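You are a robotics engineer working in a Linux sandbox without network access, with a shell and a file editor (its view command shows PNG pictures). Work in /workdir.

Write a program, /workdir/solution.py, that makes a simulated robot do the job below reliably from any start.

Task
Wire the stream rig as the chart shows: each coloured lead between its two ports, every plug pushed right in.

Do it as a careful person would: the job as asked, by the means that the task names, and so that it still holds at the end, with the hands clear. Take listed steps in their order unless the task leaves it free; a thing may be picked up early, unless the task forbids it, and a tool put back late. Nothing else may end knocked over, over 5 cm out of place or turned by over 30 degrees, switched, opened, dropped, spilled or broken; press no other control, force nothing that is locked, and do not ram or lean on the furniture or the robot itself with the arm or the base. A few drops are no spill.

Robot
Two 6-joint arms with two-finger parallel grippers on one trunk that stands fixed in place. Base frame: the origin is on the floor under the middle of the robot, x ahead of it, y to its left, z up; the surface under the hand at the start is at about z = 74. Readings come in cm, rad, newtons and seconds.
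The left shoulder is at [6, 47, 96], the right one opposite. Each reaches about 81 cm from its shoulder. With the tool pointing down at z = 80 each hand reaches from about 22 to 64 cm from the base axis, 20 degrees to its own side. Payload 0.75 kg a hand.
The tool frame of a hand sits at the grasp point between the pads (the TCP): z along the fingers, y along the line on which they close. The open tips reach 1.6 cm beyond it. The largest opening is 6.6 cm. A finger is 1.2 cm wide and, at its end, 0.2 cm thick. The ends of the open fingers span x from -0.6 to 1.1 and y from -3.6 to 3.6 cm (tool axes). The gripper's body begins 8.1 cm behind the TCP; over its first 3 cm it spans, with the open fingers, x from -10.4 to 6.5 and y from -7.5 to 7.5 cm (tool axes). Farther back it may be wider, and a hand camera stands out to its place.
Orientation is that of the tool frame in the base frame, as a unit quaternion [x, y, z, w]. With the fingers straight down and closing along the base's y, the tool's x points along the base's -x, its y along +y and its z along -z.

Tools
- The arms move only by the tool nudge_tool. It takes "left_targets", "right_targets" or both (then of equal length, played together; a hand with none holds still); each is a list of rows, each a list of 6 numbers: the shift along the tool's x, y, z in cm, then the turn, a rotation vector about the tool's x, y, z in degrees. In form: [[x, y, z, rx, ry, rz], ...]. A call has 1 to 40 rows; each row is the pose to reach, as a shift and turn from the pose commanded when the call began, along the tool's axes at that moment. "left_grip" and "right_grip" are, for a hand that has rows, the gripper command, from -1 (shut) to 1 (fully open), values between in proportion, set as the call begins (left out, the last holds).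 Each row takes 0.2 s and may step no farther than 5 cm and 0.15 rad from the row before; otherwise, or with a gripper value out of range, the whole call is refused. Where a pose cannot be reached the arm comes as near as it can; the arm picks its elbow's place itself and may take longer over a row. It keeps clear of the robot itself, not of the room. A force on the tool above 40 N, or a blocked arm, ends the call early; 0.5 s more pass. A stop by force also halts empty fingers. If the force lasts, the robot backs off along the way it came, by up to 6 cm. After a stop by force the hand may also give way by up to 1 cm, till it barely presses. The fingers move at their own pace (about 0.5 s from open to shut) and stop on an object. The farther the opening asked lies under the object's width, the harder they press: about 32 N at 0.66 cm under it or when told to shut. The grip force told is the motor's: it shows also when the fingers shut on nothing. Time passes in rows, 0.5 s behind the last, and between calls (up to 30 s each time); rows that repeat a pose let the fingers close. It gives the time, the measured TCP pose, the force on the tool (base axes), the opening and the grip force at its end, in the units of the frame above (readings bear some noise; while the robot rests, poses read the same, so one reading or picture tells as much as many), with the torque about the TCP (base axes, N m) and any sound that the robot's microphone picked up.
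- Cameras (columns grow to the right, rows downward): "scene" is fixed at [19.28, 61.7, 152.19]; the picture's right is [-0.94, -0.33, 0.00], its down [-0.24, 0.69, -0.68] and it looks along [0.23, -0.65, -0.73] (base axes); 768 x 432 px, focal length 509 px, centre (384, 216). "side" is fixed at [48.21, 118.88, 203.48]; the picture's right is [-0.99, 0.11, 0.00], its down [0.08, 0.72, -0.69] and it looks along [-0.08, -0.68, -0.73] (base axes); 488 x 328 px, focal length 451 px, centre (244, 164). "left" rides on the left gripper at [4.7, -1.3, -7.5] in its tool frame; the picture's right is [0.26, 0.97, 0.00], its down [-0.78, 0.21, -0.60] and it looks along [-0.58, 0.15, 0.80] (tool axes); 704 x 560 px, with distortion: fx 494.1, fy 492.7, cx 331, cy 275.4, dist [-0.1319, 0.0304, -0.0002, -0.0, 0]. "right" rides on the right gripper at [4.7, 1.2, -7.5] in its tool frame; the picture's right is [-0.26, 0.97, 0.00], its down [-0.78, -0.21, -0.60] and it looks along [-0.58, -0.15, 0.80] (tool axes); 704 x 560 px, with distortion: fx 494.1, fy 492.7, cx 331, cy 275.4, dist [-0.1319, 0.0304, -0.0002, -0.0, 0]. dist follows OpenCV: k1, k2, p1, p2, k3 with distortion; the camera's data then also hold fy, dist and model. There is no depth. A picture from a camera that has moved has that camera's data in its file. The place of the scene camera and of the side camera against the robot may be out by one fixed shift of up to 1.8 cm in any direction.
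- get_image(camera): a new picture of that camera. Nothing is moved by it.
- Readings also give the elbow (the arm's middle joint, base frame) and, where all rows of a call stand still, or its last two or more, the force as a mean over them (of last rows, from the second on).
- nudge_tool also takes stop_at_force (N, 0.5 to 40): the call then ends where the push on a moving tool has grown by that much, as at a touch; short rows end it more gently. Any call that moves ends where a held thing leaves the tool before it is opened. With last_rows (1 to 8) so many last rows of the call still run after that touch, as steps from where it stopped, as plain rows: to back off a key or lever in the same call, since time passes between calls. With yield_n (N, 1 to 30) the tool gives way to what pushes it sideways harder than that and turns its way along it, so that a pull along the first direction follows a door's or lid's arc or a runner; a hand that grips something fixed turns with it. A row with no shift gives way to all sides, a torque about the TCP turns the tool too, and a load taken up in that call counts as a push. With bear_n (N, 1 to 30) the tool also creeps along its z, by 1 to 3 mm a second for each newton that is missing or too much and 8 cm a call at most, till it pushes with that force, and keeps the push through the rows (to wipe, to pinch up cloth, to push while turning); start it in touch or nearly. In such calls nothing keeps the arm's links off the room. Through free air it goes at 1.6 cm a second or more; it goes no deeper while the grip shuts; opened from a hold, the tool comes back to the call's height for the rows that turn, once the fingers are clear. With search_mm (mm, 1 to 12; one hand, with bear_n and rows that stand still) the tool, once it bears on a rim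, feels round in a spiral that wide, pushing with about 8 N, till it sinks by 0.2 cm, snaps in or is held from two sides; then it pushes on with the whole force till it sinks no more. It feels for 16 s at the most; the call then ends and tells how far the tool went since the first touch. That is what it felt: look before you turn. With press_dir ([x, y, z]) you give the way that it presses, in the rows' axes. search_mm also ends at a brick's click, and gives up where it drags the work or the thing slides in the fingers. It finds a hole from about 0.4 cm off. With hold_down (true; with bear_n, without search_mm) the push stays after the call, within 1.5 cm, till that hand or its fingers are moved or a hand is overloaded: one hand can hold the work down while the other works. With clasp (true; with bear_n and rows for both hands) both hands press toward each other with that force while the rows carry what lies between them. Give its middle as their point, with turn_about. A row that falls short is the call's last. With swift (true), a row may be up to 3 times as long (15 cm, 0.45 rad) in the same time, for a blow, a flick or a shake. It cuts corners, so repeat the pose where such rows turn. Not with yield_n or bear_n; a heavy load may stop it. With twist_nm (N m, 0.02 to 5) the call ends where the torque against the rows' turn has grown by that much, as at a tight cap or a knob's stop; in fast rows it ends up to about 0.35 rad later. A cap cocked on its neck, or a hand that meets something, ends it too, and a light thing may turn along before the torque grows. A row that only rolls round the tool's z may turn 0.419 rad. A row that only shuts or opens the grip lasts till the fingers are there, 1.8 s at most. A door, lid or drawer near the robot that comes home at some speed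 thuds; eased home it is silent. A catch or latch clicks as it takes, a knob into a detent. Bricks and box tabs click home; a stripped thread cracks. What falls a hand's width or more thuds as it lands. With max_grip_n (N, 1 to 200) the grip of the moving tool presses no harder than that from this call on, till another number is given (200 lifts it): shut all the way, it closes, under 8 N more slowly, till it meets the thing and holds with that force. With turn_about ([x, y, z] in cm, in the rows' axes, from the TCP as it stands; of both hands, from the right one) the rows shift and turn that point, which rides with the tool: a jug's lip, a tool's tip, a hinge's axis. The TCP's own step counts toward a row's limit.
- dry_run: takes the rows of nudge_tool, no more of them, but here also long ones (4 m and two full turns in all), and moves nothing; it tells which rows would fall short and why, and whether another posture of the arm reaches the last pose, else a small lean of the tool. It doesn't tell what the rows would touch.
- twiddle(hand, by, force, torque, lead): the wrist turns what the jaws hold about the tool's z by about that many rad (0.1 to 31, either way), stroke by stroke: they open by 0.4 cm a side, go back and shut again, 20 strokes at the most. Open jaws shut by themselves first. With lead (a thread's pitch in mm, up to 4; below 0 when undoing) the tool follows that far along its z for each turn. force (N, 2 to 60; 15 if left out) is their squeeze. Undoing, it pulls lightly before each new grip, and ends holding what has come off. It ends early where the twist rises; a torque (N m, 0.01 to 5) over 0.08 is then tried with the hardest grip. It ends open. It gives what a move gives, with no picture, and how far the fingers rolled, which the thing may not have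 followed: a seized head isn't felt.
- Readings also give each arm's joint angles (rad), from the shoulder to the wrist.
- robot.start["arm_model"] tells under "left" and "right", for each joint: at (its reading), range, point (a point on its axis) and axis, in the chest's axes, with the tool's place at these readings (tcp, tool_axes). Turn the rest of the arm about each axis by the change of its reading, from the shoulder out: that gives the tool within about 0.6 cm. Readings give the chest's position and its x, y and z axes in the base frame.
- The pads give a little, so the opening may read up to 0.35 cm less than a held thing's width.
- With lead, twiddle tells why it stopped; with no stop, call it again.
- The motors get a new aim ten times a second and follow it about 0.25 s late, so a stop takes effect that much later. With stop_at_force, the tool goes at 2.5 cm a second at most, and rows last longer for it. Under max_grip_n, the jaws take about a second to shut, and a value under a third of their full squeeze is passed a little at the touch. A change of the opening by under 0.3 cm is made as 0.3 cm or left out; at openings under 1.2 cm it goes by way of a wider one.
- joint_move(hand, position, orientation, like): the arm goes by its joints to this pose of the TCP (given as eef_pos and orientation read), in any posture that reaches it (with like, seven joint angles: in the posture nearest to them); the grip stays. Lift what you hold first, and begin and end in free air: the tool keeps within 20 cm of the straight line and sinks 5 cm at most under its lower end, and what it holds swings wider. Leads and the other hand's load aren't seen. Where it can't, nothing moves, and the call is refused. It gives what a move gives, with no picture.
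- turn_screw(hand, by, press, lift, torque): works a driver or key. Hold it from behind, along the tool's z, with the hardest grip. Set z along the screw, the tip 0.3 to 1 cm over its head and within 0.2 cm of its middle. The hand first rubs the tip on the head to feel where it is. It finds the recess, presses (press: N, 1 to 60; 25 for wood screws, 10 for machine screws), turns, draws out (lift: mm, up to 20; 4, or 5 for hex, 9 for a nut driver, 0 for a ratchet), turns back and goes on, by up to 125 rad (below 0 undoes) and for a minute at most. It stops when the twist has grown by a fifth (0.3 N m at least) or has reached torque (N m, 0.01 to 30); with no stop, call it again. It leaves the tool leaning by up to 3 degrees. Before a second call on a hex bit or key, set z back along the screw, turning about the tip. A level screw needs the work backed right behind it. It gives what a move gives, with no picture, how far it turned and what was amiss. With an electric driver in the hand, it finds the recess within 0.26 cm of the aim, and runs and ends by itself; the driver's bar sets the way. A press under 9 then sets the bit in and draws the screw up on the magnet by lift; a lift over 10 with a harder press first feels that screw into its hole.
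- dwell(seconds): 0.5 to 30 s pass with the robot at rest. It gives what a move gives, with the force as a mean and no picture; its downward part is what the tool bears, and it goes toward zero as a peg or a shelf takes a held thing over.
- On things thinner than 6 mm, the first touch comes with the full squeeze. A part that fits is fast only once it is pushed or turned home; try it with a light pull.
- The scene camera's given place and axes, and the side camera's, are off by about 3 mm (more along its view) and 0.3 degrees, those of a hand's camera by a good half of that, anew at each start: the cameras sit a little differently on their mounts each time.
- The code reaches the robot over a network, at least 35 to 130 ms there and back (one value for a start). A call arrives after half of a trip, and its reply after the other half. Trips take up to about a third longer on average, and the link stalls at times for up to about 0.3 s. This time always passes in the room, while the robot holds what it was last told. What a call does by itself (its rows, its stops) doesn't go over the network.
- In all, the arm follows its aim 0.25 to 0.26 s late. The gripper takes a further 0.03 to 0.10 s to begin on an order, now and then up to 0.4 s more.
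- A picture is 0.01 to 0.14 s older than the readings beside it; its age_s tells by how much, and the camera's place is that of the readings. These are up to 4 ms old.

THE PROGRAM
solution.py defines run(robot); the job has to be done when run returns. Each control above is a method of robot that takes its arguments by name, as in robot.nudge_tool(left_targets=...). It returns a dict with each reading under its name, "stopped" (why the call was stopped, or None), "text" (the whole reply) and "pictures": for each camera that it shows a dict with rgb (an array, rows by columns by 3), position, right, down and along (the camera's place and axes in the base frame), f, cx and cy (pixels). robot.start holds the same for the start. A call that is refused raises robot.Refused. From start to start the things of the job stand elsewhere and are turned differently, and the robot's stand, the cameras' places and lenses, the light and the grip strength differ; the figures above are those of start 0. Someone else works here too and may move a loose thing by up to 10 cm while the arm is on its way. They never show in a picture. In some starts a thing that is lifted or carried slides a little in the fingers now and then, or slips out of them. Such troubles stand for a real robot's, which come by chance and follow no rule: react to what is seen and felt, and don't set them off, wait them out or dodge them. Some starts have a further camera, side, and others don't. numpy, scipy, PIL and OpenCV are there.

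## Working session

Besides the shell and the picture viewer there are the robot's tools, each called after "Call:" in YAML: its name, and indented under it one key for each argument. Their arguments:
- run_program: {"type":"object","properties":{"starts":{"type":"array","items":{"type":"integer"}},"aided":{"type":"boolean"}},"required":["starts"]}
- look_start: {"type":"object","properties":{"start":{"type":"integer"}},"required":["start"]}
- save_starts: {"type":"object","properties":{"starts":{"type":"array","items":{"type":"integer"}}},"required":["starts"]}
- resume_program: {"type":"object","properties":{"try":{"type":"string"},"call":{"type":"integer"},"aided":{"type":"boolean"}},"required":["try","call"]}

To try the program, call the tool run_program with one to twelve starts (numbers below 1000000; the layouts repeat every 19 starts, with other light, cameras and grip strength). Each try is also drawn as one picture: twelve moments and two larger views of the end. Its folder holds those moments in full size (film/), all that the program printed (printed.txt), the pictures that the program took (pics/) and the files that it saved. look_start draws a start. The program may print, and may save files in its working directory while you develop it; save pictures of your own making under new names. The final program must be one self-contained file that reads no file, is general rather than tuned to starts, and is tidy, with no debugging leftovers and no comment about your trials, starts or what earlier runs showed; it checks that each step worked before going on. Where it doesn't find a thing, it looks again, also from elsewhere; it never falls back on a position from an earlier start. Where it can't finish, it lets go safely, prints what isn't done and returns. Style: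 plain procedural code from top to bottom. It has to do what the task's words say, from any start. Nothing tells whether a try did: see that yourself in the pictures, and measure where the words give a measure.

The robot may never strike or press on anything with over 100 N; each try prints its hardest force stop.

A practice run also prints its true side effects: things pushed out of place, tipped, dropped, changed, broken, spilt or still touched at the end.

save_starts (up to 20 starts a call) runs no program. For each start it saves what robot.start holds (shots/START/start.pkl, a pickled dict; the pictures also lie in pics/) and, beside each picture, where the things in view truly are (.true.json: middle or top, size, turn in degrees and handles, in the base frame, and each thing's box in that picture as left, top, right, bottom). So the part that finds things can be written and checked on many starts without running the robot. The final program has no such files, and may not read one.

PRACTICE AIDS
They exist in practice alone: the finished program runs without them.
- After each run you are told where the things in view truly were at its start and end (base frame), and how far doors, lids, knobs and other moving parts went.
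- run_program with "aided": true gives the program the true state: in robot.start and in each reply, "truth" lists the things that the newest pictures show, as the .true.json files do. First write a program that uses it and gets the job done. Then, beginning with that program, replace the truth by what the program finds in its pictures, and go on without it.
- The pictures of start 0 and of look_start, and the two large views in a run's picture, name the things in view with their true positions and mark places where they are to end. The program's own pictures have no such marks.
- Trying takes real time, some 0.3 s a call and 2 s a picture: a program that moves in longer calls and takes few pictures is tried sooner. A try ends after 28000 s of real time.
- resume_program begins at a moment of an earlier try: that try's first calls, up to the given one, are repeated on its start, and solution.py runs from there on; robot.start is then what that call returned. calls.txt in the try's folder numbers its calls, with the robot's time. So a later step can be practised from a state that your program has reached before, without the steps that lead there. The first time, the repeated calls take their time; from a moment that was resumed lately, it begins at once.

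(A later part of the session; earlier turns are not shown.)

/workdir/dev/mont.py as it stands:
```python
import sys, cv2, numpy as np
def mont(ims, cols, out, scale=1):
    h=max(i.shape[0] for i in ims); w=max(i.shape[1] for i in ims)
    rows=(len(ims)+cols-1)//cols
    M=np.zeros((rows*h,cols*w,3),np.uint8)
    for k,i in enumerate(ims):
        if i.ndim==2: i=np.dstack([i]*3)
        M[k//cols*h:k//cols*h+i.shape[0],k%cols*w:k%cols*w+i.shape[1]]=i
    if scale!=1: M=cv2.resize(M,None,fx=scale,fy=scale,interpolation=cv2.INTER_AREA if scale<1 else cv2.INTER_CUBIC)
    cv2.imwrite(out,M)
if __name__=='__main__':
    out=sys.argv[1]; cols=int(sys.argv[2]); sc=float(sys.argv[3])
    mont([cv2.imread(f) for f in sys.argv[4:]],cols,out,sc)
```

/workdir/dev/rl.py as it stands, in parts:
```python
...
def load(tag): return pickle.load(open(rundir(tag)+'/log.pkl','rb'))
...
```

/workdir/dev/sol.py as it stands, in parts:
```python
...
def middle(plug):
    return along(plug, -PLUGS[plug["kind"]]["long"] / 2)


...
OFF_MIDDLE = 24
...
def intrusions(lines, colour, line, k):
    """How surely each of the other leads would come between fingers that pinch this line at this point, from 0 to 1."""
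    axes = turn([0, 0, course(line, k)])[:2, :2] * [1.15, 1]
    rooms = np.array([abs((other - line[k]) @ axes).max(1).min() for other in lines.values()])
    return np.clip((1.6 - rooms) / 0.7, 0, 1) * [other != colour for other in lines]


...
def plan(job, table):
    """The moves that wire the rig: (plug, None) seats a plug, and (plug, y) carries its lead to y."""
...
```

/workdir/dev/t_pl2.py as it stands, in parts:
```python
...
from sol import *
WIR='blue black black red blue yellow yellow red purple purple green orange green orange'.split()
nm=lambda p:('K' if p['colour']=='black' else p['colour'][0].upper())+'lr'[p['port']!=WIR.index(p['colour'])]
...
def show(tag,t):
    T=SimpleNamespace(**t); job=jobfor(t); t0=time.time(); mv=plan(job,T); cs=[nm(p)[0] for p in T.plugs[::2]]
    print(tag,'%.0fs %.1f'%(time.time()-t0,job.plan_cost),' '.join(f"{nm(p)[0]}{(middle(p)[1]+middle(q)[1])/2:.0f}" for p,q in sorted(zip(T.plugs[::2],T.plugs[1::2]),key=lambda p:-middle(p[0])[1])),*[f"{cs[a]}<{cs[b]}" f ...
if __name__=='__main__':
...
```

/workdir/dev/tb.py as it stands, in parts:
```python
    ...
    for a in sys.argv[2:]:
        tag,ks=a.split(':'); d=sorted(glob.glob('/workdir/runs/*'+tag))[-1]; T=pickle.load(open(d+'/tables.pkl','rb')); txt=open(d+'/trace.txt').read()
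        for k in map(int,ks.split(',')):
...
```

```bash
cd /workdir; cat src/6_job.py | sed -n 421,790p; cat src/debug_tail.py
```

```text
    """The hand's pose with the plug's tip this far from its port, on a slant along which no joint has to turn back."""
    slant = 0.12 * max(0, distance - 0.6)
    pose = seat(job.held["port"], PLUGS[job.held["kind"]]["tip"] + distance)
    return carrying(job, shifted(pose, np.r_[0, -SIDE[job.held["hand"]] * slant, slant, 0, 0, 0]))


def line_up(job, aim):
    """Creeps up to the port and sets the tip into its mouth, offset by aim; gives the trim and the joints' lag."""
    hand = job.held["hand"]
    go(job, hand, before_port(job, 3.2), 1.5)
    senses = np.sign(angles_for(job, hand, before_port(job, 0)) - angles_for(job, hand, before_port(job, 2)))
    lag = creep(job, hand, before_port(job, 1.9), senses * PLAY, senses, 1.0)
    lag = creep(job, hand, before_port(job, 1.3), lag, senses, 0.6)
    trim = frame(position=aim) @ see_held(job)[1]
    end = carrying(job, seat(job.held["port"]))
    if clearance(end, PLUGS[job.held["kind"]]["wide"] - 0.3) < 0.05 or posture(job, hand, end)[0] is None:
        raise Amiss(f"the {job.held['colour']} plug sits badly in the fingers")
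    for distance, gain in ((0.8, 0.5), (0.35, 0.5), (-0.3, 0)):
        lag = creep(job, hand, trim @ before_port(job, distance), lag, senses, gain)
    return trim, lag


def shove(job, trim, lag):
    """Pushes the held plug straight in, harder as long as it stands still; True if it was heard to snap home."""
    hand, tip = job.held["hand"], PLUGS[job.held["kind"]]["tip"]
    force, depth = 3, tip_depth(job, trim)
    for _ in range(14):
        if "snap" in job.reading["text"] or job.reading["stopped"] or force > (12 if depth < 0.3 else 29):
            break
        goal = trim @ before_port(job, -min(tip, max(depth, 0) + 0.6))
        press(job, hand, goal, job.held["pose"][:3, 3], force, lag)
        before, depth = depth, tip_depth(job, trim)
        force = force + 5 if depth - before < 0.2 else max(3, force - 2)
    return "snap" in job.reading["text"]


def plug_in(job, entered):
    """Pushes the held plug home, lining it up anew as often as it sticks, and lets go; True if it was heard to snap."""
    hand, port, size = job.held["hand"], job.held["port"], PLUGS[job.held["kind"]]
    aim, jams = np.zeros(3), 0
    for _ in range(8):
        trim, lag = (see_held(job)[1], job.lag[hand]) if entered else line_up(job, aim)
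        snapped = shove(job, trim, lag)
        pose = seat(port) if snapped else see_held(job)[0]
        ease(job, hand)
        if pose[0, 3] > -HOME:
            job.gaps[port] = 0
            let_go(job, hand)
            return snapped
        miss = apply(pose, [size["tip"], 0, 0]) - seat(port)[:3, 3]
        jams += miss[0] > 0.45
        entered = miss[0] > 0.45 and not entered
        if not entered:
            aim = np.clip(aim - 0.5 * miss * [0, 1, 1], -0.25, 0.25)
            go(job, hand, shifted(tool_pose(job, hand), np.r_[-miss[0] - 1.2, 0, 0, 0, 0, 0]), 1.0)
            if jams > 3 or jams > 1 and miss[0] > size["tip"] - 0.6:
                break
    raise Amiss(f"the {job.held['colour']} plug did not go into {PORTS[port]['name']}")


def move_plug(job, plug, place=None, height=CARRY_Z):
    """Takes a loose plug at this height to the given pose on the table, or else into its port."""
    colour, port, size = plug["colour"], plug["port"], PLUGS[plug["kind"]]
    target, lift = seat(port) if place is None else place, 0.6 if job.misses[port] % 3 else 0.2
    plug, view = find_again(job, plug, *choose_grip(job, plug, target)[1:])
    job.misses[port] += 1
    _, hand, tilt = choose_grip(job, plug, target, [view["hand"]])
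    if hand is None:
        raise Amiss(f"the {colour} plug is out of reach")
    entry, back = overlay(view, plug)
    footprint = np.mgrid[-size["long"]:size["tip"] + 0.4:0.3, -0.8:0.9:0.8, :1].reshape(3, -1).T
    while back < 6 and beneath(job, apply(upright(plug), footprint - [back, 0, 0])):
        back += 0.5
    job.checked.clear()
    on_edge = take_hold(job, hand, plug, tilt, finger_room(view, plug) if entry is None else (0.7, 0.7), entry, lift)
    job.offers[port] += place is None
    job.misses[port] = 2 if place is None and job.offers[port] % 2 == 0 else 0
    forget(job, colour, middle(plug))
    if back:
        go(job, hand, frame(position=upright(plug)[:3, :3] @ [-back, 0, 0.1]) @ tool_pose(job, hand), 1.5)
    go(job, hand, raised(tool_pose(job, hand), height), 2.0)
    if on_edge:
        spread_out(job)
    elif place is not None:
        job.laid[port].append(middle(plug | {"pose": place})[:2])
        put_down(job, place)
    else:
        swing(job, hand, raised(before_port(job, 4), height))
        if not plug_in(job, False):
            job.silent.add(port)
        job.misses[port] = job.offers[port] = 0
        inspect(job, port)


def ajar(job):
    """The ports whose plugs need another push: they stand out, did not snap, or at the very end are not quite snug.

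    After two pushes a plug waits for its next one till more of the rig is wired.
    """
    last, pushes = len(job.gaps) == len(PORTS), {port: job.pushes[port, len(job.gaps)] for port in job.gaps}
    return [port for port in sorted(pushes, key=pushes.get) if (last or pushes[port] < 2)
            and (port in job.silent or job.gaps[port] > (SNUG if last and pushes[port] < 2 else HOME))]


def push_again(job, port):
    """Takes hold of a plug that is in its port and pushes it home."""
    inspect(job, port)
    if port not in ajar(job):
        return
    job.silent.discard(port)
    job.pushes[port, len(job.gaps)] += 1
    plug = seated(job, port)
    _, hand, tilt = choose_grip(job, plug, seat(port))
    if hand is None:
        raise Amiss(f"{PORTS[port]['name']} is out of reach")
    take_turn(job, hand)
    travel(job, hand, lookout(plug["pose"] @ hold(plug["kind"], tilt)))
    take_hold(job, hand, plug, tilt, (0.55, 0.55), lift=0.2 if job.pushes[port, len(job.gaps)] % 2 else 0.5)
    del job.gaps[port]
    job.checked.clear()
    plug_in(job, True)
    inspect(job, port)


# ---- Moving a lead by its cable ----

PINCH = 2.4


def choose_pinch(job, table, colour, line, stations, route_from):
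    """The cheapest hand (None if there is none) and route for pinching a cable at one of these (point, cost) pairs."""
    others, patch = other_leads(table, colour), np.mgrid[-2.4:-0.7:0.2, -1.6:1.7:0.2, :1].reshape(3, -1).T
    options, best = [], (np.inf, None, None)
    for k, extra in stations:
        zone = apply(lying("JACK", *line[k], course(line, k)), patch)
        extra += (12 * others[cell_of(zone)].mean() + 3 * (1 - table.covers[colour][cell_of(line[k])])
                  + 20 * max(0, overhang(line[k]) + 0.5) + 10 * intrusions(table.lines, colour, line, k).max())
        options += [(extra + max(1.5 * tilt, -2.5 * tilt), k, tilt, yaw)
                    for tilt in np.radians([0, 15, 30, 42, -15, -25]) for yaw in (0, np.pi)]
    for extra, k, tilt, yaw in sorted(options):
        route = route_from(line, k, lying("JACK", *line[k], course(line, k) + yaw) @ hold("JACK", tilt, 0))
        if cramped(job, route[0]) or any(beneath(job, apply(pose, hand_points(PINCH))) for pose in route):
            continue
        for hand in HANDS:
            cost = extra
            for pose in job.slips[hand]:
                cost += 2 * max(0, 1 - np.linalg.norm(step_between(pose, route[0]) / [3, 3, 3, 0.4, 0.4, 0.4]))
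            for pose in route:
                cost += strain(job, hand, pose, PINCH) / 2 if cost < best[0] else 0
            if cost < best[0]:
                best = (cost, hand, route)
    return best[1:]


def take_cable(job, colour, hand, route):
    """Sets the fingertips on the table round a cable, pinches it and takes it along the route; back, if that fails."""
    grasp, height = route[0], route[0][2, 3]
    take_turn(job, hand)
    job.checked.clear()
    job.slips[hand].append(grasp)
    travel(job, hand, raised(grasp, height + 3), PINCH)
    settle(job, hand, raised(grasp, height + 0.6), 0.35, 2, 1.2)
    go(job, hand, raised(grasp, height + 0.1), 1.2)
    nudge(job, hand, [[0.0] * 6] * 8, bear_n=2, press_dir=(-grasp[2, :3]).tolist())
    if tool_pose(job, hand)[2, 3] > height + 0.8 or not 0.15 < grip(job, hand, 0) < 0.65:
        let_go(job, hand)
        raise Amiss(f"the {colour} cable was not pinched properly")
    job.loose[colour], passed = [], [raised(grasp, height + 1)]
    try:
        for pose in route[1:]:
            swing(job, hand, pose, 2.0)
            passed.append(pose)
        job.slips[hand].pop()
    except Amiss:
        for pose in passed[::-1] if job.reading[f"{hand}_width"] > 0.15 else []:
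            swing(job, hand, pose, 2.0)
        raise
    finally:
        let_go(job, hand)


def carry_route(y, line, k, grasp):
    """From a grasp at this point: up over the plugs, across to y, and down backward so that they face the rig."""
    half = np.clip(len(line) // 2, k - 15, k + 15)
    ahead, hang = line[[half - 60, half + 60]].mean(0) - line[half], CELL * max(k, len(line) - k) - 1.7
    across, held = course(line, half, 20), frame(position=[*-line[k], 0]) @ grasp
    axis = wrapped(across + np.copysign(np.pi / 2, ahead @ [-np.sin(across), np.cos(across)]))
    y -= np.clip(0.5 * ahead @ [-np.sin(axis), np.cos(axis)], -3, 3)
    up = [frame(turn([0, lean, 0]), [*np.clip(line[k] + share * ahead, [APEX_X, -39], [-13, 39]), z])
          for share, z, lean in ((0.2, 7, 0), (0.7, 15, -0.2), (1.2, hang + 5, -0.4))]
    down = [frame(turn([0, lean, 0]) @ turn([0, 0, -axis]), [APEX_X + way, y, z])
            for way, z, lean in ((13, hang + 5, -0.4), (min(hang - 1, 20), hang + 1, -0.4),
                                 (min(hang - 7, 14), hang - 3.5, -0.2), (5, 9, 0), (0, 1, 0))]
    return [grasp] + [pose @ held for pose in up + down]


def tug_route(shift, lift, line, k, grasp):
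    """From a grasp at this point: up by lift, along x by shift while turning the plug toward the rig, and down."""
    held, spin = frame(position=[*-line[k], 0]) @ grasp, turn([0, 0, np.clip(-wrapped(course(line, k) + np.pi), -1, 1)])
    x = max(line[k, 0] + shift, APEX_X) if shift < 0 else min(line[k, 0] + shift, -10)
    y = np.clip(line[k, 1], lift - 42, 42 - lift)
    return [grasp, raised(grasp, grasp[2, 3] + lift), frame(spin, [x, y, lift]) @ held, frame(spin, [x, y, 1]) @ held]


def tug(job, table, plug):
    """Draws a plug that can't be taken as it lies into the open, or back onto the table, by its cable."""
    colour = plug["colour"]
    shift, lift = (12, 12) if overhang(middle(plug)) > -2 else (-6, 1) if middle(plug)[0] > -14 else (4, 1)
    line = table.lines[colour][::1 if plug["port"] == ports_of(job, colour)[0] else -1]
    stations = [(k, k / 20) for k in range(40, len(line) - 50, 5)]
    hand, route = choose_pinch(job, table, colour, line, stations, partial(tug_route, shift, lift))
    if hand is None:
        raise Amiss(f"the {colour} lead is out of reach")
    take_cable(job, colour, hand, route)


# ---- The steps of the job ----

STEPS = 140


def handle(job, table, plug, spot=None):
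    """Takes a loose plug to its port, or to about this spot (x, y, yaw).

    After one miss the plug is first laid in a better place, after two it is tugged by its cable, and so on in turn.
    """
    port = plug["port"]
    awkward, y, home = job.misses[port] % 3, middle(plug)[1], PORTS[port]["y"]
    if spot is None and (awkward or choose_grip(job, plug, seat(port))[1] is None):
        nearer = np.median([y + np.clip(home - y, -3, 3), home, -rig_pose(job)[1, 3]])
        spot = np.array([LAID_X, nearer, 0.5 * heading(plug["pose"])])
    place = None if spot is None else resting_place(job, table, plug, spot)
    if "lost" in plug or spot is not None and place is None or awkward == 2:
        job.misses[port] += 1
        tug(job, table, plug)
    else:
        move_plug(job, plug, place)


def carry(job, table, colour, y):
    """Lifts a whole lead by its middle and lays it down at y, or as far toward there as one hand can take it.

    A lead whose middle can't be pinched, or only together with another, is first drawn forward by a plug.
    """
    line, half = table.lines[colour], len(table.lines[colour]) // 2
    job.carries[colour] += 1
    job.misses[colour] += 1
    plugs = [plug for plug in table.plugs if plug["colour"] == colour and "lost" not in plug]
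    reach = OFF_MIDDLE if len(plugs) == 2 else half - 48
    stations = [(k, abs(k - half) / 4) for k in range(half - reach, half + reach + 1, 3) if overhang(line[k]) < 0.3]
    if len(plugs) == 2 and job.misses[colour] % 3 == 1:
        stations = [(k, cost) for k, cost in stations if intrusions(table.lines, colour, line, k).max() < 0.6]
    for share in (1, 0.8, 0.6, 0.4) if job.misses[colour] % 3 else ():
        goal = np.clip(line[half, 1] + share * (y - line[half, 1]), PLACES[0], PLACES[-1])
        hand, route = choose_pinch(job, table, colour, line, stations, partial(carry_route, goal))
        if hand:
            take_cable(job, colour, hand, route)
            for key in colour, *ports_of(job, colour):
                job.misses[key] = 0
            return
    crowding = {plug["port"]: row.sum() for plug, row in zip(table.plugs, table.crowded)}
    plug = min(plugs, key=lambda plug: middle(plug)[0] + 5 * job.misses[plug["port"]] + 3 * crowding[plug["port"]])
    x = min(middle(plug)[0] + 4 + 1.5 * max(0, nearest_pinch(job) - line[half, 0]), -6)
    handle(job, table, plug, np.array([x, np.clip(middle(plug)[1], -28, 28), 0.5 * heading(plug["pose"])]))


def rescue(job, table):
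    """Brings back a plug that hangs over the table's edge; False if there is none."""
    for number, plug in enumerate(table.plugs):
        colour, mate = plug["colour"], table.plugs[number ^ 1]
        if "lost" in plug and overhang(middle(plug)) > 0 and job.rescues[colour] < 9:
            job.rescues[colour] += 1
            if mate["port"] in job.gaps or job.rescues[colour] % 4 == 0:
                tug(job, table, plug)
            else:
                carry(job, table, colour, np.clip(middle(mate)[1], -27, 27))
            return True
    return False


def unhook(job, table):
    """Undoes a crossing between leads that are wound round each other; False if there is none that can be undone."""
    for _, number, spot in unhookings(job, table)[:40] if sum(job.unhooked.values()) < 12 else ():
        plug = table.plugs[number]
        place = lying(plug["kind"], *spot)
        if choose_grip(job, plug, place)[1]:
            job.unhooked[plug["port"]] += 1
            move_plug(job, plug, place, 8.0 if job.gaps else 5.5)
            return True
    return False


def next_step(job):
    """Does whatever comes next; True once every plug has been seen to be home."""
    unchecked = sorted(set(job.gaps) - job.checked)
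    if job.wiring is None:
        find_bearings(job)
    elif ajar(job):
        push_again(job, ajar(job)[0])
    elif len(job.gaps) < len(PORTS):
        table = survey(job)
        moves = [] if rescue(job, table) or unhook(job, table) else plan(job, table)
        for plug, y in moves[:1]:
            if y is None:
                handle(job, table, plug)
            else:
                carry(job, table, plug["colour"], y)
    elif unchecked:
        beside = unchecked[0] + 1
        inspect(job, beside if beside in unchecked else unchecked[0])
    else:
        return True
    return False


def recover(job):
    """Lays down what is held, or else just lets go of it."""
    if job.held:
        hand = job.held["hand"]
        try:
            put_down(job)
        except Amiss:
            job.held = None
            grip(job, hand, 3.2)


def withdraw(job):
    """Takes both hands up and clear of the work."""
    for hand in HANDS:
        try:
            park(job, hand)
        except Amiss as trouble:
            print(f"The {hand} hand could not be parked: {trouble}.")


def new_job(robot):
    """Everything that is known and remembered during the job."""
    return SimpleNamespace(
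        robot=robot, reading=robot.start, arms={hand: load_arm(robot.start, hand) for hand in HANDS},
        lag={hand: np.zeros(6) for hand in HANDS},  # how far each joint's command lies beyond its reading
        errors=np.zeros(len(PRIOR)), doubt=np.diag(PRIOR ** 2), sightings=[],
        wiring=None,  # the colour of the lead for each port
        loose={},  # by colour, the plugs that lie on the table
        held=None,  # the plug in the fingers, with its pose in the tool's frame
        gaps={},  # by port, how far the plug in it stands out
        checked=set(),  # the ports that were seen closely since anything was last touched
        silent=set(),  # the ports whose plugs did not snap
        # What has been attempted and where, so that the next attempt differs.
        misses=Counter(), offers=Counter(), carries=Counter(), unhooked=Counter(), rescues=Counter(), spreads=Counter(),
        pushes=Counter(), searches=0, blanks=defaultdict(list), slips=defaultdict(list), laid=defaultdict(list))


def run(robot):
    job, done = new_job(robot), False
    for _ in range(STEPS):
        try:
            done = next_step(job)
        except Exception as trouble:
            print(f"Setback: {trouble}.")
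            recover(job)
        if done:
            break
    withdraw(job)
    if done:
        print("Every plug was seen to be home in its port.")
    else:
        undone = ", ".join(port["name"] for k, port in enumerate(PORTS) if job.gaps.get(k, 1) > HOME)
        print(f"Not done: {undone or 'the last check'}.")

# ---------------- development wrapper ----------------
import resource, pickle, time, sys, traceback
np.set_printoptions(precision=2, suppress=True, linewidth=200)
_LOG, _TR, _JOB, _V, _TABLES = [], open("trace.txt", "w"), [], [], []
def _t(*a): print(*a, file=_TR, flush=True)
def _ypr(p): return np.degrees(Rotation.from_matrix(p[:3, :3]).as_euler("ZYX"))
def _wrap(name, after=None, before=None):
    f = globals()[name]
    def g(*a, **k):
        if before: before(*a, **k)
        r = f(*a, **k)
        if after: after(r, *a, **k)
        return r
    globals()[name] = g
def _caller():
    n = [f.name for f in traceback.extract_stack() if f.name not in ("g", "_caller", "<lambda>", "drive", "next_step", "<listcomp>") and not f.name.startswith("_a")]
    return "/".join(n[n.index("_run") + 2:][-3:]) if "_run" in n else ""
def _a_study(v, job, hand, pic):
    if not _JOB: _JOB.append(job)
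    ok, jpg = cv2.imencode(".jpg", pic["rgb"], [cv2.IMWRITE_JPEG_QUALITY, 98, cv2.IMWRITE_JPEG_SAMPLING_FACTOR, cv2.IMWRITE_JPEG_SAMPLING_FACTOR_444])
    _LOG.append(dict(tag=_caller(), hand=hand, pic={k: x for k, x in pic.items() if k != "rgb"}, png=jpg, camera=v["camera"], tool=v["camera"] @ inverse(mount(job, hand)),
                     width=job.reading[hand + "_width"], gaps=dict(job.gaps), held=job.held and dict(job.held), fits=[], errors=job.errors.copy(), clock=job.reading["clock"]))
    v["id"] = len(_LOG) - 1
    _t(f"   pic {v['id']} {hand[0]} {_LOG[-1]['tag']} marks {_M[0]} {len(job.sightings) > _M[1]}", _M[2]); _M[1] = len(job.sightings)
_M = [0, 0, 0]
def _a_locate(r, view, guess, *a): _M[0], _M[2] = (r[2] < 1).sum(), step_between(guess, r[0])[:3]
_wrap("locate", _a_locate)
def _a_nudge(stop, job, hand, rows, opening=None, **k):
    r = job.reading; T = tool_pose(job, hand); e = Rotation.from_matrix(T[:3, :3] @ DOWN.T).as_euler("ZXY", degrees=True)
    extra = " ".join(l for l in r["text"].split("\n") if not l.startswith(("left", "right", "chest", "clock", "stop")))
    if job.held and job.held["hand"] == hand:
        P = T @ job.held["pose"]; extra += f" | tip {apply(P, [PLUGS[job.held['kind']]['tip'], 0, 0]) - seat(job.held['port'])[:3, 3]} {_ypr(P).round(1)}"
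    _t(f"      {r['clock']:.1f} {hand[0]} {_caller()}", T[:3, 3], (e * [1, 1, -1]).round(0), "F", np.round(r[hand + "_contact_force"]), "w", r[hand + "_width"], (stop or "")[:80], extra)
def _nm(p): return ("K" if p["colour"] == "black" else p["colour"][0].upper()) + ("lr"[p["port"] != _JOB[0].wiring.index(p["colour"])] if "port" in p else "")
def _pl(p): return f"{_nm(p)}({middle(p)[0]:.1f},{middle(p)[1]:.1f},{heading(p['pose']) * 57.3:.0f}{'E' * int(abs(p['pose'][2, 2]) < .5)};{p.get('worth', 0):.2f})"
def _a_note(r, job, views):
    for v in views: _LOG[v["id"]]["fits"] += [(p["kind"], p["pose"], 1) for ps in job.loose.values() for p in ps]
    _t("   loose", " ".join(_pl(p) for ps in job.loose.values() for p in ps), "lacking", r)
_FITS = []
def _a_fit(fit, v, *a, **k): _FITS.append((v["id"], fit)); del _FITS[:-12]
def _best(n):
    k, fit = max([f for f in _FITS[-n:] if f[0] == _FITS[-1][0]], key=lambda f: f[1]["match"]); _LOG[k]["fits"].append((fit["kind"], fit["pose"], fit["match"]))
    return f"at {fit['pose'][:3, 3]} ypr {_ypr(fit['pose']).round(1)} match {fit['match']:.2f} seen {fit['seen']:.2f}"
def _a_gap(r, job, v, port, outs):
    s = _best(len(outs))
    if len(outs) > 1 or r is None or r > 0.3: _t("   gap", "near" if len(outs) > 1 else "far", job.wiring[port], port, r and round(r, 2), s)
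def _a_survey(T, job):
    cs = [_nm(p)[0] for p in T.plugs[::2]]; live = [any(p["port"] not in job.gaps for p in T.plugs[k:k + 2]) for k in range(0, len(T.plugs), 2)]
    _TABLES.append(dict(plugs=T.plugs, lines=T.lines, under=T.under, passes=T.passes, crowded=T.crowded, pics=[k for k, e in enumerate(_LOG) if e["tag"].startswith("survey/look")][-2:], gaps=dict(job.gaps), clock=job.reading["clock"], errors=job.errors.copy(), arms=job.arms))
    _t(f"   plan #{len(_TABLES) - 1} | un", *[f"{cs[a]}<{cs[b]}" for a, b in zip(*np.nonzero(T.under)) if live[a] or live[b]], *["lost" + _nm(p) for p in T.plugs if "lost" in p])
def _a_plan(r, job, T): _t(f"   moves {getattr(job, 'plan_cost', 0):.1f}", " ".join(_nm(p) + ("" if y is None else ">%d" % y) for p, y in r))
_wrap("survey", _a_survey)
_wrap("crossed", lambda r, c, s, a, b: r and _t("   CROSSED", a["colour"]))
def _a_again(r, job, plug, hand, tilt):
    _LOG[r[1]["id"]]["fits"].append((r[0]["kind"], r[0]["pose"], 1)); _t("   again", _pl(r[0]), "z", r[0]["pose"][2, 3].round(2), _ypr(r[0]["pose"]).round(0))
_wrap("study", _a_study); _wrap("nudge", _a_nudge); _wrap("note_plugs", _a_note); _wrap("fit_plug", _a_fit); _wrap("gap_at", _a_gap); _wrap("plan", _a_plan); _wrap("find_again", _a_again)
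_wrap("see_held", lambda r, job: _t("   held", _best(12), "shift", (inverse(_V[0]) @ job.held["pose"])[:3, 3], _ypr(inverse(_V[0]) @ job.held["pose"]).round(1)), lambda job: _V.__setitem__(slice(None), [job.held["pose"]]))
_wrap("handle", before=lambda job, table, plug, place=None: _t(f"== {job.reading['clock']:.0f}s", _pl(plug)))
_wrap("move_plug", before=lambda job, plug, place=None, height=None: height and _t(f"== {job.reading['clock']:.0f}s UNHOOK", _pl(plug)))
_wrap("carry", before=lambda job, table, colour, y: _t(f"== {job.reading['clock']:.0f}s carry {colour} %.0f,%.0f>%.0f" % (*table.lines[colour][len(table.lines[colour]) // 2], y)))
_wrap("tug", before=lambda job, table, plug: _t("   drag"))
_wrap("take_cable", before=lambda job, colour, hand, route: _t("   pinch", hand, route[0][:3, 3], route[-1][:3, 3], "off", np.linalg.norm(_TABLES[-1]["lines"][colour] - route[0][:2, 3], axis=1).argmin() - len(_TABLES[-1]["lines"][colour]) // 2))
_wrap("push_again", before=lambda job, port: _t(f"== {job.reading['clock']:.0f}s push_again", port, job.gaps[port]))
_wrap("take_hold", before=lambda job, hand, plug, tilt, room, entry=None, lift=0.2: _t("   take", hand, round(np.degrees(tilt)), np.array(room), lift))
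_wrap("overlay", lambda r, view, plug: (r[0] is not None or r[1]) and _t("   overlay", view["id"], r[0] is not None and "%.1f,%.1f" % tuple(r[0][:2]), "%.1f" % r[1]))
_wrap("take_hold", lambda r, job, *a: r and _t("!! AMISS EDGE", job.reading[job.held["hand"] + "_width"]))
_wrap("put_down", before=lambda job, place=None: _t("   put", None if place is None else "%.1f,%.1f,%d" % (*middle(job.held | {"pose": place})[:2], heading(place) * 57.3)))
_wrap("shove", lambda r, job, trim, lag: _t("   shove", job.held["port"], job.held["kind"], r))
_wrap("recover", before=lambda job: sys.exc_info()[0] is not Amiss and (_t("!! AMISS BUG", traceback.format_exc()), print(traceback.format_exc()[-400:])))
_init = Amiss.__init__
def _amiss(self, *a): _t("!! AMISS", *a); _init(self, *a)
Amiss.__init__ = _amiss
_main = run
def _run(robot):
    t = time.time()
    try: _main(robot)
    finally:
        pickle.dump(_LOG, open("log.pkl", "wb")); pickle.dump(_TABLES, open("tables.pkl", "wb"))
        print(f"real {time.time() - t:.0f}s cpu {time.process_time():.0f}s pics {len(_LOG)} rss {resource.getrusage(resource.RUSAGE_SELF).ru_maxrss // 1024}")
        if _JOB: _t("rig", rig_pose(_JOB[0])[:3, 3], _JOB[0].errors[3], "gaps", {k: round(g, 2) for k, g in sorted(_JOB[0].gaps.items())})
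run = _run
```

```bash
cd /workdir/dev; cat > t_new.py <<'EOF'
import sys,glob,pickle,time; sys.path.insert(0,'.')
from sol import *
WIR='blue black black red blue yellow yellow red purple purple green orange green orange'.split()
nm=lambda p:('K' if p['colour']=='black' else p['colour'][0].upper())+'lr'[p['port']!=WIR.index(p['colour'])]
def jobfor(t): return SimpleNamespace(arms=t['arms'],errors=t['errors'],gaps=t['gaps'],misses=Counter(),carries=Counter(),offers=Counter(),unhooked=Counter())
def pinned_of(lines):
    return np.array([np.min([intrusions(lines, colour, line, len(line) // 2 + k) + max(0, abs(k) - 9) / 40
                      for k in range(-OFF_MIDDLE, OFF_MIDDLE + 1, 3)], 0) for colour, line in lines.items()])
best={}
for d in sorted(glob.glob('/workdir/runs/04[0-9]_start*'))+[]:
    try: T=pickle.load(open(d+'/tables.pkl','rb'))
    except: continue
    if T and 'arms' in T[0] and not T[0]['gaps'] and len(T[0]['plugs'])==14: best[int(d.split('start')[1])%19]=(d,T[0])
for s in sorted(best):
    d,t=best[s]; t['pinned']=pinned_of(t['lines'])
    T=SimpleNamespace(**t); job=jobfor(t); t0=time.time(); mv=plan(job,T); cs=[nm(p)[0] for p in T.plugs[::2]]
    print('L%d'%s,d[-11:],'%.0fs'%(time.time()-t0),' '.join(f"{nm(p)[0]}{(middle(p)[1]+middle(q)[1])/2:.0f}" for p,q in sorted(zip(T.plugs[::2],T.plugs[1::2]),key=lambda p:-middle(p[0])[1])),*[f"{cs[a]}<{cs[b]}" for a,b in zip(*np.nonzero(T.under))],'pin',*[f"{cs[a]}{cs[b]}{T.pinned[a,b]:.1f}" for a,b in zip(*np.nonzero(T.pinned>0.3))],'|',' '.join(nm(p) if y is None else nm(p)[0]+'>%d'%y for p,y in mv),flush=True)
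EOF
timeout 550 python3 t_new.py
```

```text
L0 045_start76 2s B23 R12 K12 P-1 Y-12 O-21 G-31 K<P P<K P<R R<K R<P pin PK0.7 | Y>33 O>-9 Gl Gr O>-25 Or Ol Pr Pl K>-10 Rr Rl Y>10 Yr Yl Bl Br K>31 Kr Kl
L1 045_start58 2s B32 R19 K9 P-2 Y-11 O-24 G-35 pin | R>16 Bl Br K>31 Y>7 G>-13 Or Ol Gr Gl Pr Pl Yl Yr Rr Rl Kr Kl
L2 045_start78 2s B34 R22 K9 P-3 Y-13 O-23 G-32 P<Y Y<P pin | G>-13 Or Ol K>-33 R>6 Bl Br K>18 Kl Kr R>18 G>-21 Y>7 Pr Pl Yl Yr R>10 Gl Gr Rr Rl
L3 044_start41 2s B35 R20 K10 P5 Y-6 O-21 G-33 P<K pin | G>-9 Or Ol Gr Gl K>28 P>-15 Yl Yr R>10 Rr Rl B>18 Kr Kl Bl Br Pl Pr
L4 045_start80 2s B22 R20 K9 P-3 Y-4 O-22 G-35 R<B Y<P pin | B>-12 R>18 K>30 Kr Kl B>31 P>-12 Rl Rr Y>10 Yr Yl Pl Pr O>-4 Gl Gr O>-25 Or Ol Bl Br
L5 45_start100 2s B33 R22 K11 P-0 Y-9 O-21 G-31 K<P P<K pin | G>-9 Or Ol G>-21 Y>-33 Gl Gr Pr Pl K>-4 R>6 Br Bl K>18 Kl Kr Rr Rl Y>3 Yl Yr
L6 044_start44 2s R22 B19 K9 P-2 Y-11 O-21 G-38 B<R P<Y pin | O>-25 K>33 Y>7 G>-13 Yr Yl R>9 Or Ol Kr Kl Bl Br Gr Gl P>-7 Pr Pl Rl Rr
L7 045_start83 2s B30 R19 K10 P-2 Y-9 O-22 G-35 Y<P pin | G>-13 Or Ol G>-21 Gl Gr P>-16 Y>3 K>-7 Yl Yr R>10 Rr Rl Bl Br K>31 Pl Pr Kr Kl
L8 044_start46 2s B30 R17 K9 P7 Y-10 O-21 G-37 P<K pin | Y>-3 G>-13 Or Ol Gr Gl R>-33 Bl Br K>25 P>-15 Yl Yr R>10 Kl Kr Rr Rl Pl Pr
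L9 044_start66 2s B33 R22 K10 P-1 Y-11 O-23 G-33 K<P pin | Ol Or Y>-21 Pr Pl R>-4 Bl Br K>25 Y>7 Yl Yr R>10 Kl Kr Rr Rl Gl Gr
L10 045_start86 2s B31 R19 K8 P8 Y-4 O-24 G-38 P<K pin | Y>-1 G>-13 Or Ol Gr Gl K>-33 P>-15 Yl Yr Rl Rr Bl Br K>-4 K>31 Kr Kl Pl Pr
L11 045_start49 2s B34 R23 K12 P1 Y-9 O-15 G-32 B<R Y<O pin | G>0 Or Ol G>-21 Y>-33 Pr Pl K>-4 R>6 Bl Br K>18 Kl Kr Rr Rl Gr Gl Y>3 Yl Yr
L12 045_start88 2s B36 R22 K10 P-0 Y-11 O-20 G-25 K<R R<K pin | O>-33 Gr Gl Ol Or Y>-33 Pr Pl R>3 K>21 Kl Kr Rr Rl Y>3 B>24 Br Bl Yl Yr
L13 045_start70 2s B37 R18 K10 P-1 Y-13 O-22 G-36 Y<P pin | B>31 Bl Br K>31 P>-1 Y>9 G>-13 Or Ol Gr Gl Pr Pl Yl Yr Rr Rl Kr Kl
L14 045_start33 2s B32 R19 K11 P-0 Y-9 O-22 G-31 pin | K>27 Y>7 G>-13 Or Ol Gr Gl Pr Pl Yl Yr R>10 Rr Rl K>-4 Bl Br K>31 Kr Kl
L15 045_start91 2s B22 R20 K11 P-2 Y-11 O-22 G-35 pin | G>6 Or Ol G>-21 Y>-33 Pr Pl Gr Gl K>-4 R>7 Bl Br K>18 Kl Kr Rr Rl Y>3 Yl Yr
L16 044_start54 2s B29 R19 K10 P-2 Y-12 O-21 G-30 pin | Y>-33 Pr Pl K>-10 Rl Rr Bl Br Y>3 Yl Yr K>31 O>-4 Gl Gr O>-25 Ol Or Kr Kl
L17 044_start74 2s B36 R23 K12 P3 Y-11 O-24 G-33 pin | K>33 Y>13 G>-13 Or Ol Gr Gl Pr Pl Yr Yl R>10 Rr Rl K>-4 B>27 Br Bl K>31 Kr Kl
L18 044_start56 2s B35 R22 K10 P0 Y-10 O-23 G-36 R<K pin | Y>27 G>-13 Or Ol Gr Gl P>-9 Pr Pl K>-10 Y>3 Yl Yr R>10 Rr Rl Bl Br K>31 Kr Kl
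```

```bash
cd /workdir/dev; cat tb.py; cat sq.py; nproc
```

```text
"""Draws the traced tables: tb.py cols TAG:k ..."""
import sys,glob,pickle; sys.path.insert(0,'/workdir/dev')
from sol import *
from mont import mont
C=dict(red=(0,0,230),orange=(0,140,255),yellow=(0,215,230),green=(0,160,0),blue=(230,80,0),purple=(200,0,150),black=(0,0,0))
def draw(t,label,s=4.4):
    im=np.full((int(32*s)+14,int(92*s),3),235,np.uint8); px=lambda p:np.int32(np.round(np.c_[(46-p[:,1])*s,-p[:,0]*s]*8))
    cv2.line(im,(0,int(27.5*s)),(999,int(27.5*s)),(180,180,180))
    for c,l in t['lines'].items():
        cv2.polylines(im,[px(l)],False,C[c],1,cv2.LINE_AA,3)
        for e in (l[6:18],l[-18:-6]): cv2.polylines(im,[px(e)],False,C[c],5,cv2.LINE_AA,3)
    cv2.putText(im,label,(3,len(im)-5),0,.45,(0,0,0)); im[:,-1]=0; im[-1]=0
    return im
if __name__=='__main__':
    ims=[]
    for a in sys.argv[2:]:
        tag,ks=a.split(':'); d=sorted(glob.glob('/workdir/runs/*'+tag))[-1]; T=pickle.load(open(d+'/tables.pkl','rb')); txt=open(d+'/trace.txt').read()
        for k in map(int,ks.split(',')):
            b=txt.split(f'plan #{k} ')[1].split('plan #')[0]; import re; m=re.search(r'== \d+s (.*)',b)
            ims.append(draw(T[k],f"{tag} #{k} {m[1] if m else ''}"))
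    mont(ims,int(sys.argv[1]),'/workdir/view/a.png')
import sys,re,glob,subprocess,os
# short summary: only steps with trouble
for d in sorted(glob.glob(f'/workdir/runs/{sys.argv[1]}_start*'),key=lambda d:int(d.split('start')[1])):
    tag=os.path.basename(d); L=subprocess.run(['python3','sm.py',tag],capture_output=True,text=True,env=os.environ|{'N':'200'}).stdout.split('\n')[1:-1]
    bad=[l for l in L if re.search(r'\[|<[a-z]|DRAG|UNHOOK|lost|lack|put|gap|far|push_again| - - ',l)]
    print('##',tag,'layout',int(tag.split('start')[1])%19,'steps',len(L),'carries',sum('>' in l.split()[2] for l in L if len(l.split())>2),open(d+'/printed.txt').read().strip().split('\n')[-2][:60])
    for l in bad[:int(os.environ.get('M',12))]: print('  ',l[:140])
2
```

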